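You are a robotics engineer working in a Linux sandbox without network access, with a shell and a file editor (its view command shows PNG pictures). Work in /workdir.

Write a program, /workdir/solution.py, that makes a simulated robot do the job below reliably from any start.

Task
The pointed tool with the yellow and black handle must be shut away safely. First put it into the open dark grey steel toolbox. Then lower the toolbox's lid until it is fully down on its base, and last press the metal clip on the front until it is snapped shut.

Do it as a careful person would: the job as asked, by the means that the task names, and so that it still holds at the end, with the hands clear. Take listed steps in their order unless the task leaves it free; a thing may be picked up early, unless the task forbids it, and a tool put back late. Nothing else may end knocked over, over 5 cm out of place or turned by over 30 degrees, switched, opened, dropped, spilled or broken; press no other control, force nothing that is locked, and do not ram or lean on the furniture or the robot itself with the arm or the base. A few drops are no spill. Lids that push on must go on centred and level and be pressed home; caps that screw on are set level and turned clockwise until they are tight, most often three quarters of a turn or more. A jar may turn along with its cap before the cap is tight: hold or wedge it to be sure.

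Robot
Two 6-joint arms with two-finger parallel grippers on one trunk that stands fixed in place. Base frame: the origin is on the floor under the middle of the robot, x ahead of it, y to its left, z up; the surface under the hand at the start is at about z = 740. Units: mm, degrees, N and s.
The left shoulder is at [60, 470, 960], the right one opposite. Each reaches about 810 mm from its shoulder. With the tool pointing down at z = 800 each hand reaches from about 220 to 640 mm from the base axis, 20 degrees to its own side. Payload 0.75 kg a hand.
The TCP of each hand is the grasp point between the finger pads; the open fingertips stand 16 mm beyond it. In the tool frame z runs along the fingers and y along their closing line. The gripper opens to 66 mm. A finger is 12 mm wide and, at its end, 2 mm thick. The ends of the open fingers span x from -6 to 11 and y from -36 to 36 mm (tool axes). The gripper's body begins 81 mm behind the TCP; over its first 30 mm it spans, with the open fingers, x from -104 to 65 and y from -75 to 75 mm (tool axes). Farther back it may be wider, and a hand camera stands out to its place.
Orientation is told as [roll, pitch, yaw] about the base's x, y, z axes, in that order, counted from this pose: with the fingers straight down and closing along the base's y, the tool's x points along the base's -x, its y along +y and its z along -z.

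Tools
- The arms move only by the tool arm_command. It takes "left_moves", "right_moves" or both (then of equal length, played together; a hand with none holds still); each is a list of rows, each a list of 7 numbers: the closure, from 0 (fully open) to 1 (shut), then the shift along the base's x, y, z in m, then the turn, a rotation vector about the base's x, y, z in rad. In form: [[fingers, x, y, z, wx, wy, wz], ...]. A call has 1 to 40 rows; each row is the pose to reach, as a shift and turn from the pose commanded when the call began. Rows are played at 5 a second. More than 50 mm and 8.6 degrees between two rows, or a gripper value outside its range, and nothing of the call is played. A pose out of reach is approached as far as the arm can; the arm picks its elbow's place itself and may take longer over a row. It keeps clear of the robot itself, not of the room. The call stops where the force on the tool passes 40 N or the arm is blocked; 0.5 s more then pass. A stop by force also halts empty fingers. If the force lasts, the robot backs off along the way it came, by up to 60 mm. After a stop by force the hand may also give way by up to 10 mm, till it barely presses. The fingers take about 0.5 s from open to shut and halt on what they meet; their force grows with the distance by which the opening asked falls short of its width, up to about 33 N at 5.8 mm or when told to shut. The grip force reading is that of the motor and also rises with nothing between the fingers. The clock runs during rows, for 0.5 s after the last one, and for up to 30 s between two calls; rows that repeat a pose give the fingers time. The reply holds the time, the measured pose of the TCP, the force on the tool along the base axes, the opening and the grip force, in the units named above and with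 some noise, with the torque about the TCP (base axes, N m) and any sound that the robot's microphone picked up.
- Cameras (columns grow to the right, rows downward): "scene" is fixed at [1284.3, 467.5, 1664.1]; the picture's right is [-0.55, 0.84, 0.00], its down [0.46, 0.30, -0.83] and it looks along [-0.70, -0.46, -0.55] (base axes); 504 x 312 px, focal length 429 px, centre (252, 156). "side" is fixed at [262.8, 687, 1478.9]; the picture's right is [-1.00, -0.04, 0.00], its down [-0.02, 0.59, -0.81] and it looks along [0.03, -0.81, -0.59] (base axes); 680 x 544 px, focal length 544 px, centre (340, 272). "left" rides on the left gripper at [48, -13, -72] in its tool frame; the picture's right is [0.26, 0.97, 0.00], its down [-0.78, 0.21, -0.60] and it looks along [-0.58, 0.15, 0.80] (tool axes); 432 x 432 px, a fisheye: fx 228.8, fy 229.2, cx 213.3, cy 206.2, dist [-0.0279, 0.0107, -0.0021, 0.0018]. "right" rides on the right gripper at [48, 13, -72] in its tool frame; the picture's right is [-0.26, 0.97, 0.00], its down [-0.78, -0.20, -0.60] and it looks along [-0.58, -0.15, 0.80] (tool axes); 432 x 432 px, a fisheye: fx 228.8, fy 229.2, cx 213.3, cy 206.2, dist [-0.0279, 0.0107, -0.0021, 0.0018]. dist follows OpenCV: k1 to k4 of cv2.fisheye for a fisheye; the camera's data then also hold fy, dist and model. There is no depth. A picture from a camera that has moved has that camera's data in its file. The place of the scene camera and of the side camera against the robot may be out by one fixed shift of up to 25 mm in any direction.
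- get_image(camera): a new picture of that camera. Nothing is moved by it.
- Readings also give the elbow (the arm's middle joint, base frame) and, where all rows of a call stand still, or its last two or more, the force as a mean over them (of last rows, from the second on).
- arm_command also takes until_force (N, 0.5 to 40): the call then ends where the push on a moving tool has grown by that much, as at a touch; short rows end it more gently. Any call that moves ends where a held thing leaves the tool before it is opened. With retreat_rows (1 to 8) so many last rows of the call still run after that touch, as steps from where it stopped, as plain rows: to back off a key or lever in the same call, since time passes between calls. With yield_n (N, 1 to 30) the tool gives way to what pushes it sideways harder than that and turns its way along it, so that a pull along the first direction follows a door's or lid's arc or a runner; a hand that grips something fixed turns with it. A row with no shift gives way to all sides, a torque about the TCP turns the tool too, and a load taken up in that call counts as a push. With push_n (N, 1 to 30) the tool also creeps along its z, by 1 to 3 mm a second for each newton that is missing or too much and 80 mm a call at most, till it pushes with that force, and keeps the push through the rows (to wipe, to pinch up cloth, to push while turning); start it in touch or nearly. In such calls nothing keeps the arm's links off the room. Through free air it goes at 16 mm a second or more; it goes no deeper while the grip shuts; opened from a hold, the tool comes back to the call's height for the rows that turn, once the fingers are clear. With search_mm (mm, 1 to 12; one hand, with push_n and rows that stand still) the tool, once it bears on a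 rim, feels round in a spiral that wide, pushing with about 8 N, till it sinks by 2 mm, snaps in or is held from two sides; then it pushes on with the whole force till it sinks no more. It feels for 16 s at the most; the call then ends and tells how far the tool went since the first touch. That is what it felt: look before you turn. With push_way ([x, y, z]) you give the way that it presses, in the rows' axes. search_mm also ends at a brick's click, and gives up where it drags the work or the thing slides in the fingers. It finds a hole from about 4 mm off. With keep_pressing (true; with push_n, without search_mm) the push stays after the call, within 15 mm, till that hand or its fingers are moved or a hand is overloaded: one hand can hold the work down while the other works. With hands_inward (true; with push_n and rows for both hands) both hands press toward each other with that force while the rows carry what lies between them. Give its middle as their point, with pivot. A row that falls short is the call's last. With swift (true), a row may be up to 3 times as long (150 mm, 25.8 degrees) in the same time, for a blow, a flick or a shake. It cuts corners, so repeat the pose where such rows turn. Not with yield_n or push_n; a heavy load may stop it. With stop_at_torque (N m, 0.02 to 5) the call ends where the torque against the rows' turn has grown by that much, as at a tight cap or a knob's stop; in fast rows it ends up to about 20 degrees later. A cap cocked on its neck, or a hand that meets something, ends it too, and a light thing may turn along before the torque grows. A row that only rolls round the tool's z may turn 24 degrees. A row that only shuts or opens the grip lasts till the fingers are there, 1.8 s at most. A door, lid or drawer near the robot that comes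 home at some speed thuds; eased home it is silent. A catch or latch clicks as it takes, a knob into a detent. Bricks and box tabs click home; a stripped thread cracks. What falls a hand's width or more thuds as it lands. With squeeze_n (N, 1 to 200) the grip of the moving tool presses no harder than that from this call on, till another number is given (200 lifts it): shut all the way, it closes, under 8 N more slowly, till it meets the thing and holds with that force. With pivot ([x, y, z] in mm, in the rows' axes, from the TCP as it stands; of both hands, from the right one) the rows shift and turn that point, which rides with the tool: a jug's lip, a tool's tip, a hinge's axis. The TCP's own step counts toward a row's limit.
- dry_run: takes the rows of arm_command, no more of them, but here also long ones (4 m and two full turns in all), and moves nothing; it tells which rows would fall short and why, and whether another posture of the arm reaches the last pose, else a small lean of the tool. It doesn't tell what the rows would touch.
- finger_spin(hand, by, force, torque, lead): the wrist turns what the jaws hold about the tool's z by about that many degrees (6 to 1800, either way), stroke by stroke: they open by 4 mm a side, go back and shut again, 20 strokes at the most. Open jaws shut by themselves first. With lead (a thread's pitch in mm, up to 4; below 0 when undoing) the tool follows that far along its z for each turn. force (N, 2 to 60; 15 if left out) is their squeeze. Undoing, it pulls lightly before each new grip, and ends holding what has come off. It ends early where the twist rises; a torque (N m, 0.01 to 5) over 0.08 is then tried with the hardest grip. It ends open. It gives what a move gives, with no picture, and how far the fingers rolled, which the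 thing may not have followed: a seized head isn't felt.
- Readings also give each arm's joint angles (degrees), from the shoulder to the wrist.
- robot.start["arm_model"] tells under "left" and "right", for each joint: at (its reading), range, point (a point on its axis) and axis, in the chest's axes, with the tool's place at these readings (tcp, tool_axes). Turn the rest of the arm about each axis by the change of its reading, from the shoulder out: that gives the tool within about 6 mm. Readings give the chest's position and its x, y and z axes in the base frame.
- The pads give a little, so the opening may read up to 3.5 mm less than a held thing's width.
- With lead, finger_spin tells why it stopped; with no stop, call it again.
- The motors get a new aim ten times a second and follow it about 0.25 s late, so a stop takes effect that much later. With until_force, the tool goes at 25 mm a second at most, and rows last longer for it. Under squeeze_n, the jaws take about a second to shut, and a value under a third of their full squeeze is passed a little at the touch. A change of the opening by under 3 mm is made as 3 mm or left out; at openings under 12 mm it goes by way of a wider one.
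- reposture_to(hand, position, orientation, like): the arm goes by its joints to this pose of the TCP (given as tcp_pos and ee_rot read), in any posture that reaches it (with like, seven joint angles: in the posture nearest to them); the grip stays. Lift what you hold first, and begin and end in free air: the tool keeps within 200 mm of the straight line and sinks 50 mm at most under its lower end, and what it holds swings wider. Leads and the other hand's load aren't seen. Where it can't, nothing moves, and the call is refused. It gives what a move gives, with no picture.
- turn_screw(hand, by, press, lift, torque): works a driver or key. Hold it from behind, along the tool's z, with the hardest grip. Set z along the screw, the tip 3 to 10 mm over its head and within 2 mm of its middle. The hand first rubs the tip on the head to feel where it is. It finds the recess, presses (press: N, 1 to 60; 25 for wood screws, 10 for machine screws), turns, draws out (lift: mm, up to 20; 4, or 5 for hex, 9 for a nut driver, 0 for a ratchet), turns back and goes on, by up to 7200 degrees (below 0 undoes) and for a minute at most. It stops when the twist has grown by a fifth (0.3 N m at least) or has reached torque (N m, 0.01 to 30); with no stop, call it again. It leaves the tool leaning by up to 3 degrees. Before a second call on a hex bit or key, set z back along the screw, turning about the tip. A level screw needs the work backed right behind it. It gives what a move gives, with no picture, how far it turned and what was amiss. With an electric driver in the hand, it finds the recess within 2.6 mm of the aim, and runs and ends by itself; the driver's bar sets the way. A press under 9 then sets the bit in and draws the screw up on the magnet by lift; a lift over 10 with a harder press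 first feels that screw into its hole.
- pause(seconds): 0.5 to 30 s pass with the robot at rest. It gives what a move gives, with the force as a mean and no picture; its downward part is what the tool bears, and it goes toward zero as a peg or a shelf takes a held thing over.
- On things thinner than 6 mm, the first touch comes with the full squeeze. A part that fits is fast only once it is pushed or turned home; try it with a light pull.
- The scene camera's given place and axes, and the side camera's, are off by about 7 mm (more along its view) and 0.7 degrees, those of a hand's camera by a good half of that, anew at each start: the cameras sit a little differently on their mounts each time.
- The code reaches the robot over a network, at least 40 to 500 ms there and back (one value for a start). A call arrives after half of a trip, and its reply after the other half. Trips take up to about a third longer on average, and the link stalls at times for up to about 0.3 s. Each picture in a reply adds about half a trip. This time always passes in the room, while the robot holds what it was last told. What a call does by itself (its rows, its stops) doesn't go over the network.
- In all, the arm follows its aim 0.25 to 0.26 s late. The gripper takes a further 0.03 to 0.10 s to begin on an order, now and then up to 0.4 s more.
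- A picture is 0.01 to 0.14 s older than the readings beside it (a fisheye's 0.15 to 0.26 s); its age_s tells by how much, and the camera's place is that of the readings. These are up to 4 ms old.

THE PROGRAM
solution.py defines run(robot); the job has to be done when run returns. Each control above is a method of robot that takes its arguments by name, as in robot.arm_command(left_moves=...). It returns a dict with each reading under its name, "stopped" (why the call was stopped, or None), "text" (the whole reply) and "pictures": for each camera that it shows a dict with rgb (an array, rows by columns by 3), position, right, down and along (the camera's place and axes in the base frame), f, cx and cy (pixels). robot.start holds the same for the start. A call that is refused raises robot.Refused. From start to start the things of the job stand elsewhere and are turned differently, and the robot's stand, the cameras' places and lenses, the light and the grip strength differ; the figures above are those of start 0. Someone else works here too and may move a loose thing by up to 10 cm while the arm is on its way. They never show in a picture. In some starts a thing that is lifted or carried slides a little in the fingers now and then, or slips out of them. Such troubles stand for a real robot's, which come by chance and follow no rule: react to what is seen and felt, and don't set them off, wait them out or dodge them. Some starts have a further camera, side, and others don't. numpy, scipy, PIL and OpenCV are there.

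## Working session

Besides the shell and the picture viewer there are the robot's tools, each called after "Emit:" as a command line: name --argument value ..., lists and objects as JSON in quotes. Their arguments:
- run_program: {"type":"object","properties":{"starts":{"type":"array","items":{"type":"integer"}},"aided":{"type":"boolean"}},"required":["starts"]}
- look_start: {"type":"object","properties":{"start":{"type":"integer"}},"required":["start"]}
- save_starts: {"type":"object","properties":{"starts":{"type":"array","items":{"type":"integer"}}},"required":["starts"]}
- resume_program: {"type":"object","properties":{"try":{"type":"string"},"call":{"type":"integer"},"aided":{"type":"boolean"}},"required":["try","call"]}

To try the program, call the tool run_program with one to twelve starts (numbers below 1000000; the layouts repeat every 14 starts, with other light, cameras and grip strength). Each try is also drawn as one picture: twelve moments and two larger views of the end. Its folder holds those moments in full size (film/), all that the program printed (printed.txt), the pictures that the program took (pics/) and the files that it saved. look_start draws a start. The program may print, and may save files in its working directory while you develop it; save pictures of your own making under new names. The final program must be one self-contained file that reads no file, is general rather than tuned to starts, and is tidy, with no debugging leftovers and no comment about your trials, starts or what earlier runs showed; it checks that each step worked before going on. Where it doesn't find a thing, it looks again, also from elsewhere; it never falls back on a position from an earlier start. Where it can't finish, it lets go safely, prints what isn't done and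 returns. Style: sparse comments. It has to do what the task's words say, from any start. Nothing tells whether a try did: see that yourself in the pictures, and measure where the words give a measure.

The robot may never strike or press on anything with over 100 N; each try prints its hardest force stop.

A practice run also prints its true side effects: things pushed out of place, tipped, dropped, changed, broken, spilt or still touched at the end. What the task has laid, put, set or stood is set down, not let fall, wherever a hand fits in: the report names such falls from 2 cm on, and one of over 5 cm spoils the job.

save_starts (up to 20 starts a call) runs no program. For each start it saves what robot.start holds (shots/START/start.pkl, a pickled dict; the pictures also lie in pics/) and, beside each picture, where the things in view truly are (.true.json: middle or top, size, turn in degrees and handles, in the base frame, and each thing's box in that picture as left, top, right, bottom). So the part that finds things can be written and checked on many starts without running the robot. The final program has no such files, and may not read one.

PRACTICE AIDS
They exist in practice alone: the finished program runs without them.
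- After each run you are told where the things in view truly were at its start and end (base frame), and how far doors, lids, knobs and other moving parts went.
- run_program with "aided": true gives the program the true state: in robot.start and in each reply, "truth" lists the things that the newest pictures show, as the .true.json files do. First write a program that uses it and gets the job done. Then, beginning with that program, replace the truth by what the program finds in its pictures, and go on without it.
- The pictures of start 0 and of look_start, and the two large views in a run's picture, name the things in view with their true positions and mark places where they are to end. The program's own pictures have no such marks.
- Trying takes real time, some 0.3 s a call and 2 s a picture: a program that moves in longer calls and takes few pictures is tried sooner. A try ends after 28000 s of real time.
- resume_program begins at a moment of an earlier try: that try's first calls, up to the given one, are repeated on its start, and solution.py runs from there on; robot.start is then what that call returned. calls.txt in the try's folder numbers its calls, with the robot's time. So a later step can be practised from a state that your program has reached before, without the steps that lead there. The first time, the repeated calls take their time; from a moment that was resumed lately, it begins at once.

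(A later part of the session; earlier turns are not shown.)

View /workdir/chk/inside_044.png

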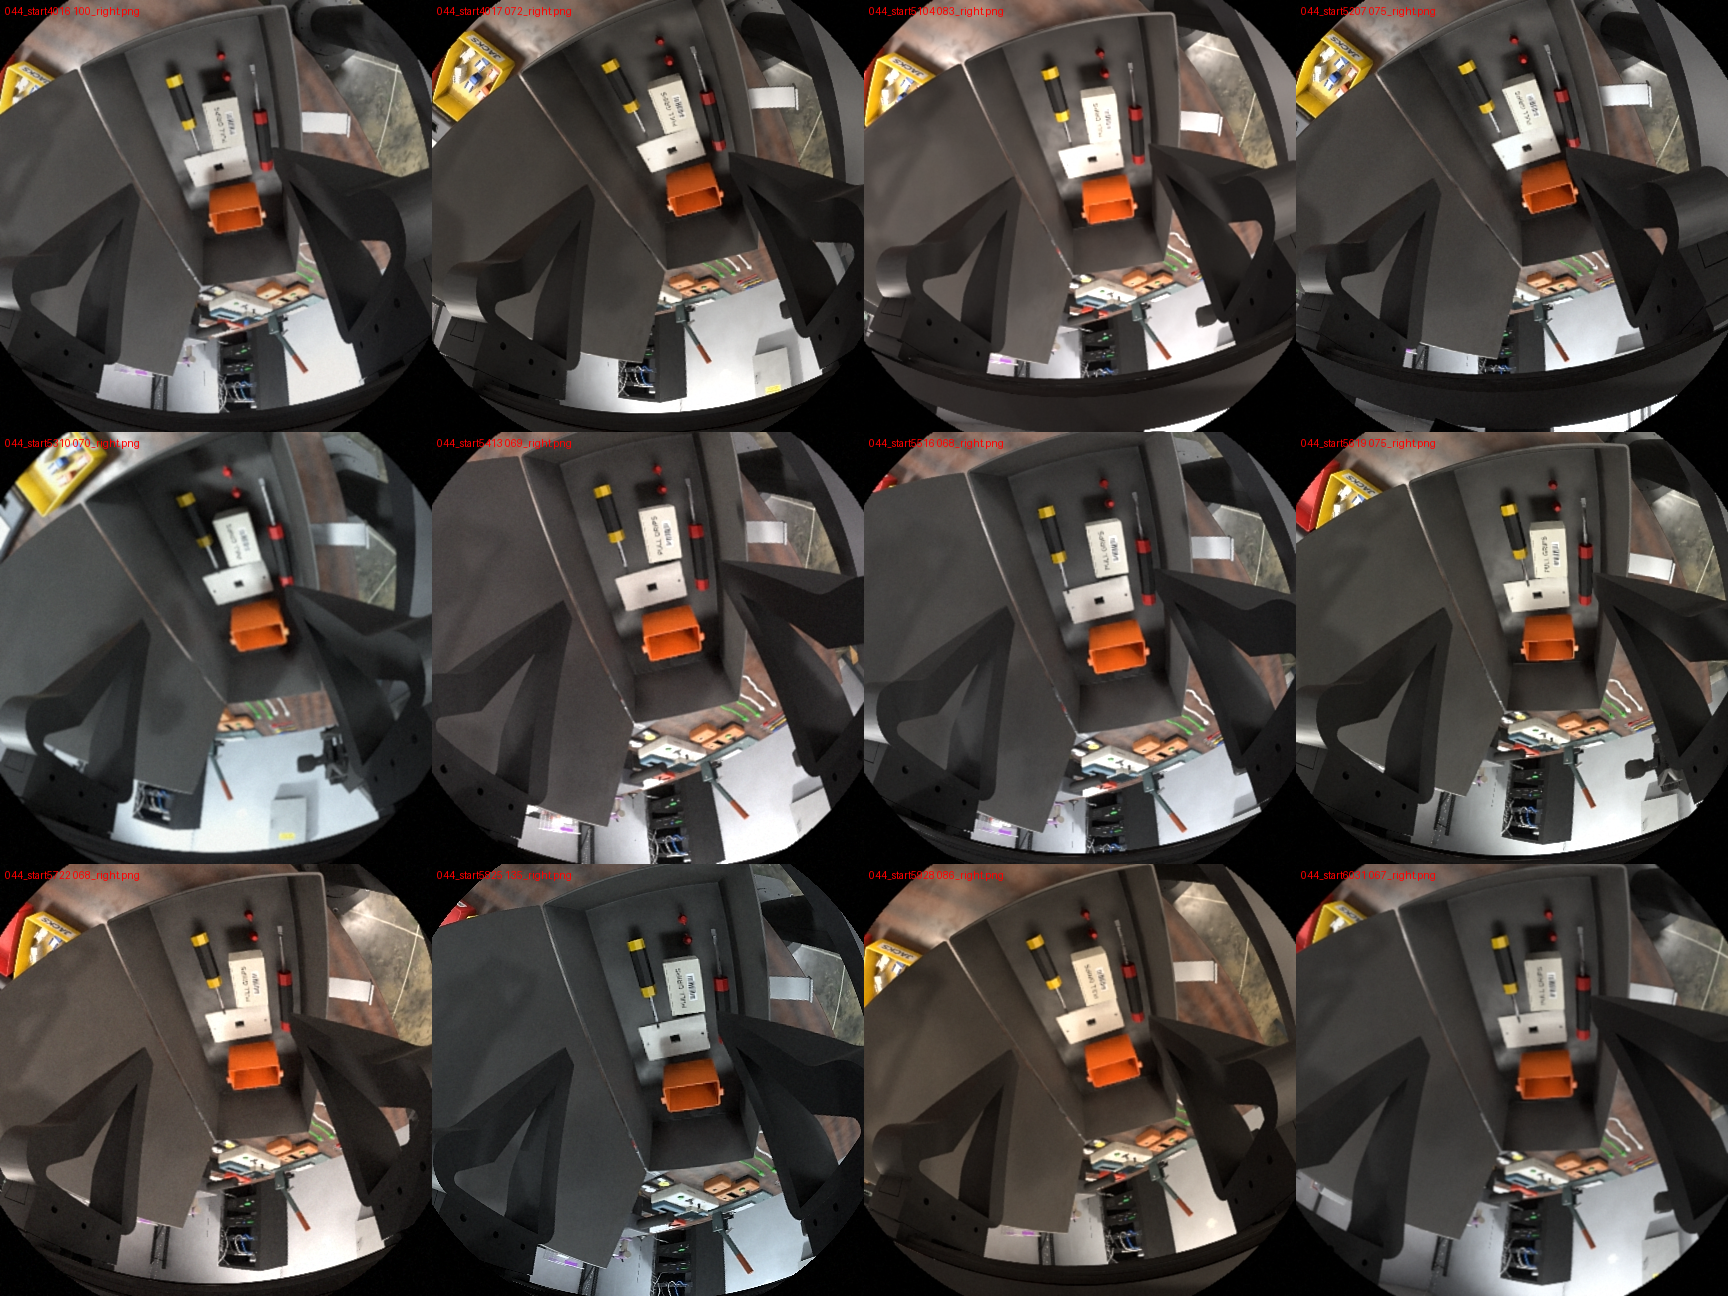

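View /workdir/chk/extra_044.png

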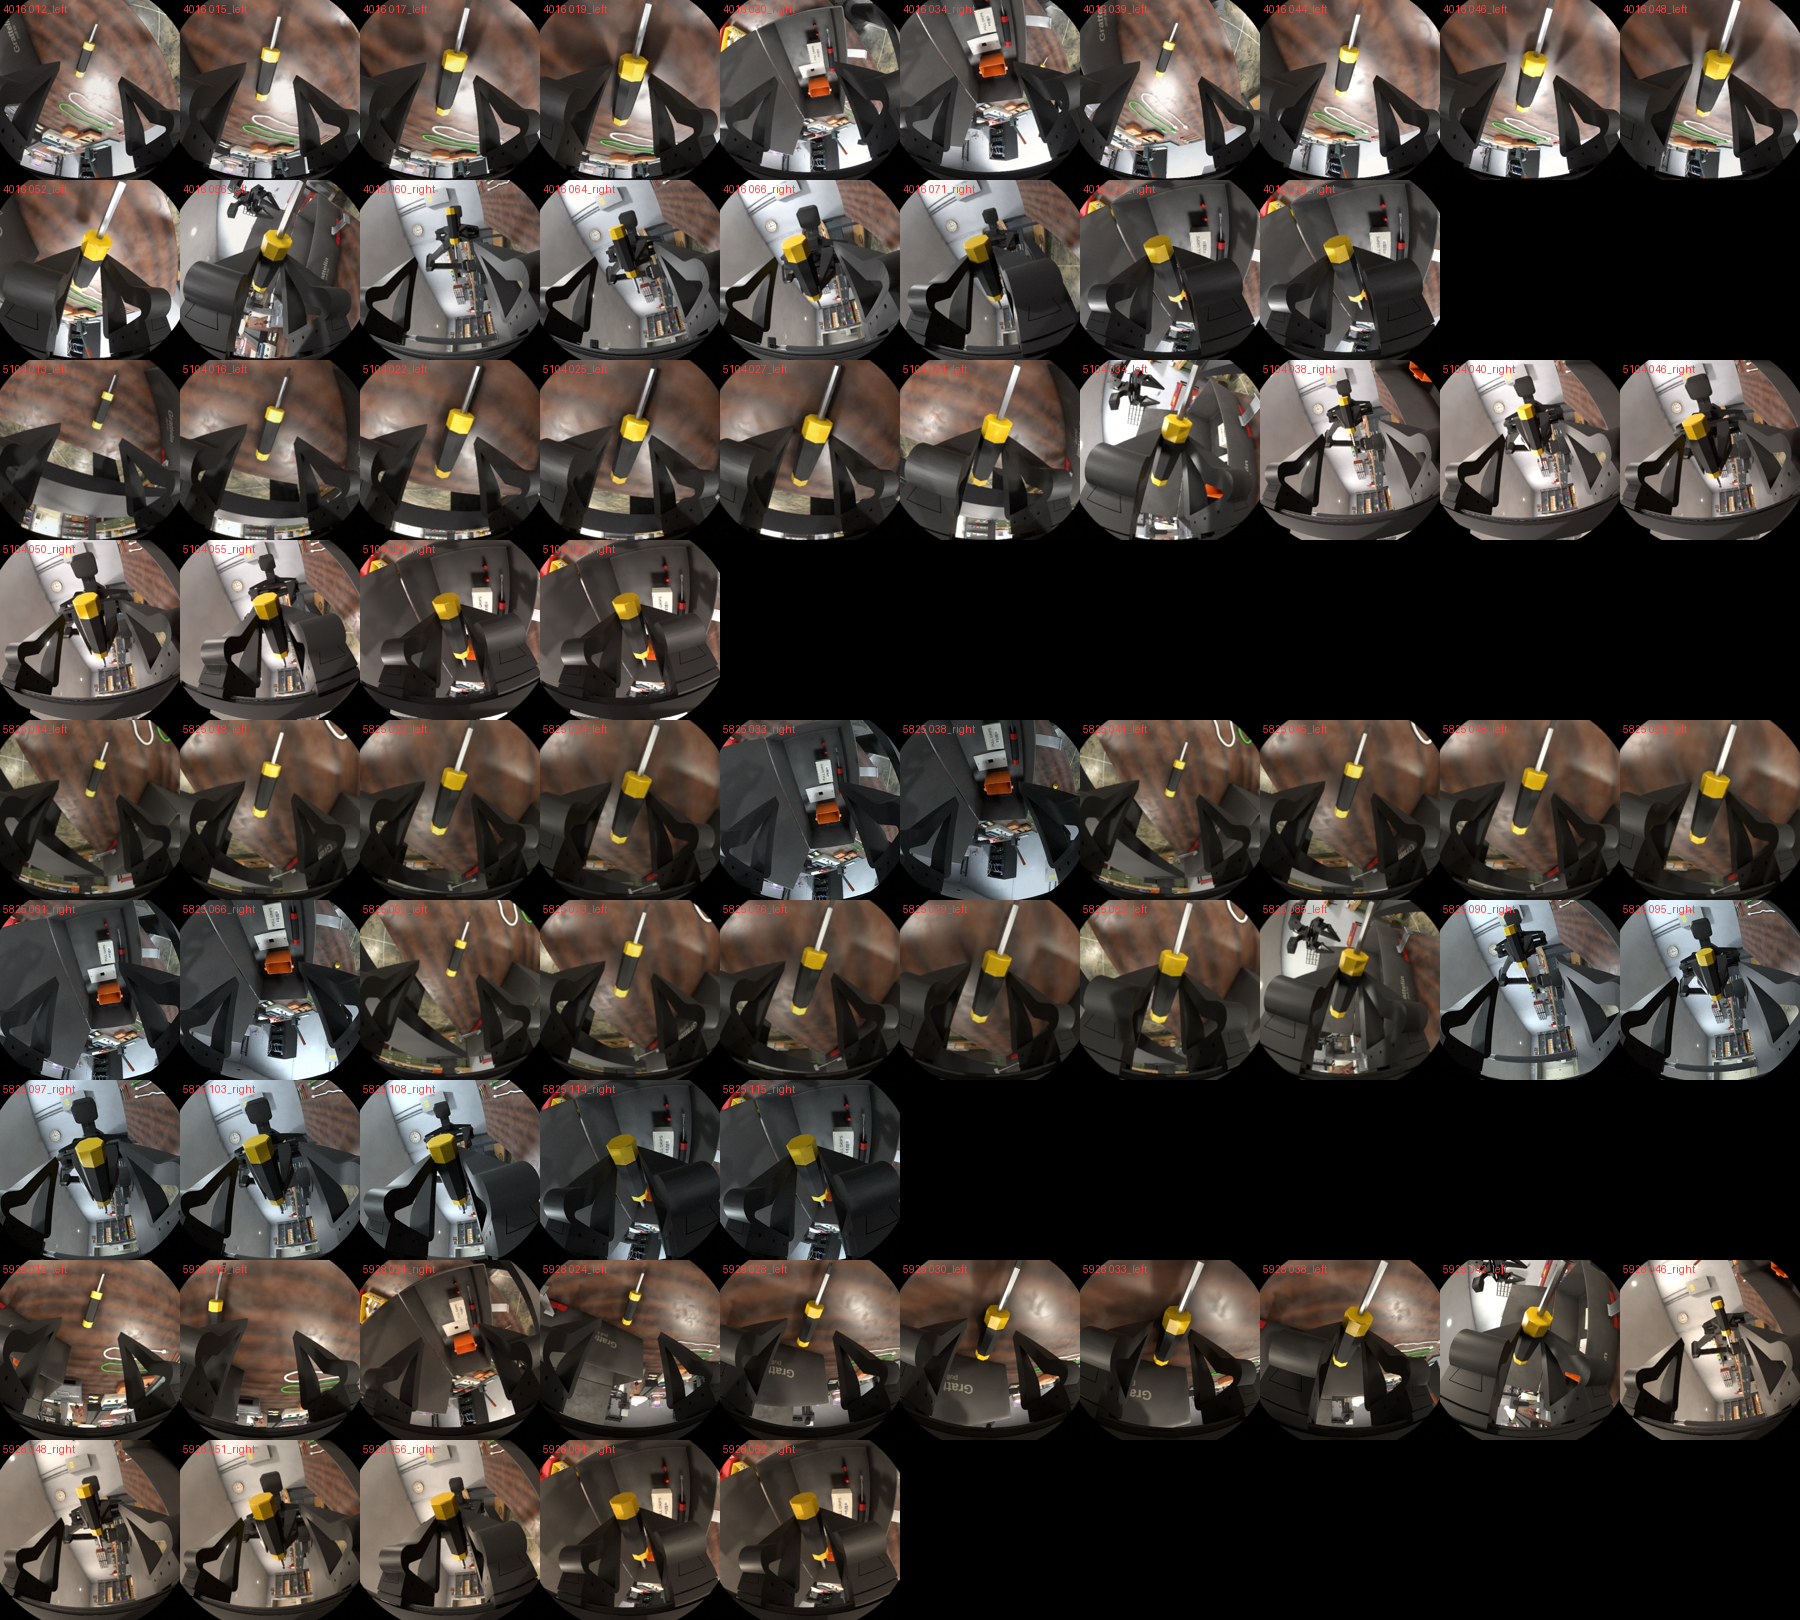

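```bash
cd /workdir && for d in runs/043_* runs/044_*; do echo -n "$(basename $d) $(cmp -s $d/solution.py solution.py && echo same) "; ls $d/pics/*.png | xargs -n1 basename | grep -v '^000' | sed 's/.png//;s/[0-9]*_left/L/;s/[0-9]*_right/R/;s/[0-9]*_scene/./;s/[0-9]*_side/./' | tr -d '\n'; echo; done; md5sum solution.py; grep -c "" solution.py; grep -n "#" solution.py | grep -v -- "----"
python3 - <<'EOF'
from PIL import Image, ImageDraw
import glob
ds=sorted(glob.glob("runs/043_*")+glob.glob("runs/044_*"))
W=Image.new("RGB",(320*6,200*4))
for i,d in enumerate(ds):
    im=Image.open(sorted(glob.glob(d+"/film/*.png"))[-1]).convert("RGB").resize((320,200))
    ImageDraw.Draw(im).text((3,3),d[-4:],fill=(255,255,0))
    W.paste(im,(320*(i%6),200*(i//6)))
W.save("chk/ends_final.png")
EOF
```

```text
043_start4004 same ..LR.R.LLLLLLRRRR.RR.R.RRR.L.L.R.LL
043_start4005 same ..LR.R.LL.R..LLLLLLRRRR.RR.R.RRR.R.R.R.LL
043_start4006 same ..LR.R.LLLLLLRRRR.RR.R.RRR.R.R.R.LL.R.LL
043_start4007 same ..LR.R.LLLLLLRRRRR.RR.R.RRR.L.L.R.LL
043_start4008 same ..LR.R.LLLLLLRRRR.RR.R.RRR.R.R.R.LL
043_start4009 same ..LR.R.LL.R.LLLLLLRRRRR.RR.R.RRR.L.L.R.LL
043_start4010 same ..LR.R.LLLLLLRRRR.RR.R.RRR.L.L.R.LL
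043_start4011 same ..LR.R.LLLLLLRRRR.RR.R.RRR.R.R.R.LL
043_start4012 same ..LR.R.LLLLLLLRRRR.RR.R.RRR.L.L.R.LL
043_start4013 same ..LR.R.LLLLLLLRRRR.RR.R.RRR.R.R.R.LL
043_start4014 same ..LR.R.LLLLLLRRRR.RR.R.RRR.L.L.R.LL
043_start4015 same ..LR.R.LLLLLLRRRRR.RR.R.RRR.R.R.R.LL
044_start4016 same ..LR.R.LLLL.R.R.LLLLLLRRRR.RR.R.RRR.R.R.R.LL
044_start4017 same ..LR.R.LLLLLLRRRR.RR.R.RRR.R.R.R.LL
044_start5104 same ..LR.R.LLLLLLLRRRRR.RR.R.RRR.L.L.R.LL
044_start5207 same ..LR.R.LLLLLLRRRR.RR.R.RRR.R.R.R.LL
044_start5310 same ..LR.R.LLLLLLRRRR.RR.R.RRR.R.R.R.LL.R.LL
044_start5413 same ..LR.R.LLLLLLRRRR.RR.R.RRR.R.R.R.LL
044_start5516 same ..LR.R.LLLLLLRRRR.RR.R.RRR.R.R.R.LL
044_start5619 same ..LR.R.LLLLLLRRRRR.RR.R.RRR.L.L.R.LL
044_start5722 same ..LR.R..LLLLLLRRRR.RR.R.RRR.L.L.R.LL
044_start5825 same ..LR.R.LLLL.R.R.LLLL.R.R.LLLLLLRRRRR.RR.R.RRR.R.R.R.LL
044_start5928 same ..LR.R.LL.R.LLLLLLRRRR.RR.R.RRR.L.L.R.LL
044_start6031 same ..LR.R.LLLLLLRRRR.RR.R.RRR.R.R.R.LL
7a1b1352015ed928686c91f8ba6ca44c  solution.py
1384
82:# Toolbox frame: origin under its middle, x from the front to the hinge, y to the left, z up.
498:                # Glare or a finger may take away part of a cap.
575:        self.box = None  # the toolbox as it lies against this arm's readings
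576:        self.tilt = np.eye(3)  # turns the orientation that is read into the true one
577:        self.tool = None  # middle and direction of the held tool, in the tool frame
579:        self.wound = np.zeros(3)  # how far the command lies beyond a hand that leans on something
913:        self.watched = None  # a fixed camera's name and the box as it shows there
1052:        # A leaning hand meets the table early, and gets deeper only with its fingers nearly shut.
1222:        # The arm's error in height fades as its wrist swings round.
```

View /workdir/chk/ends_final.png

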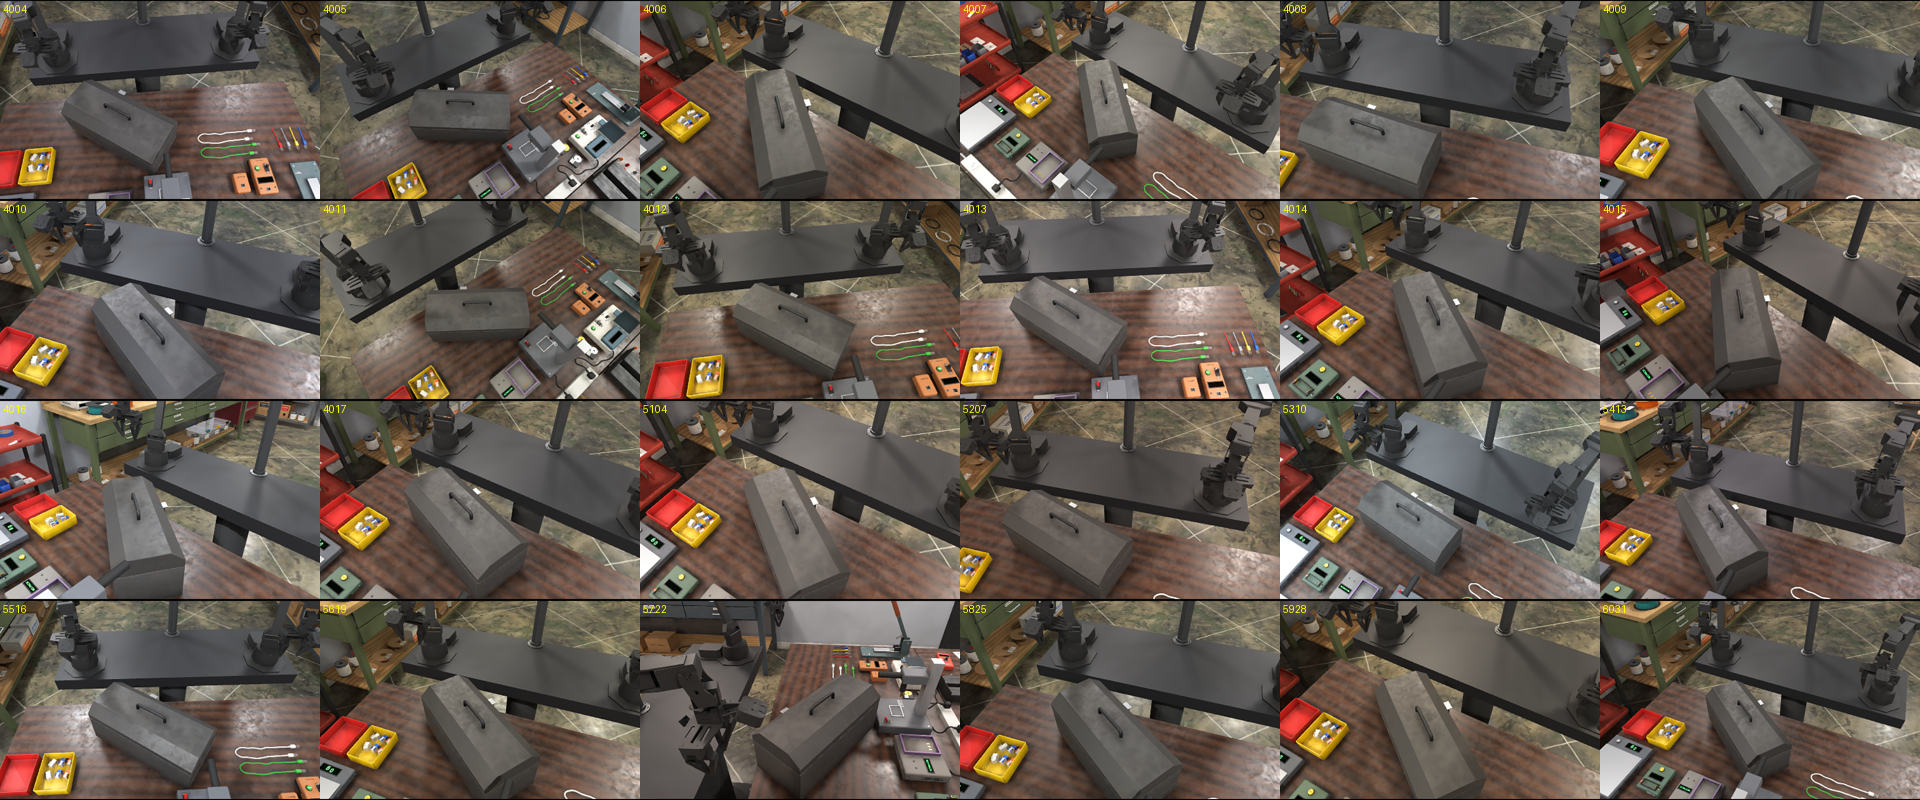

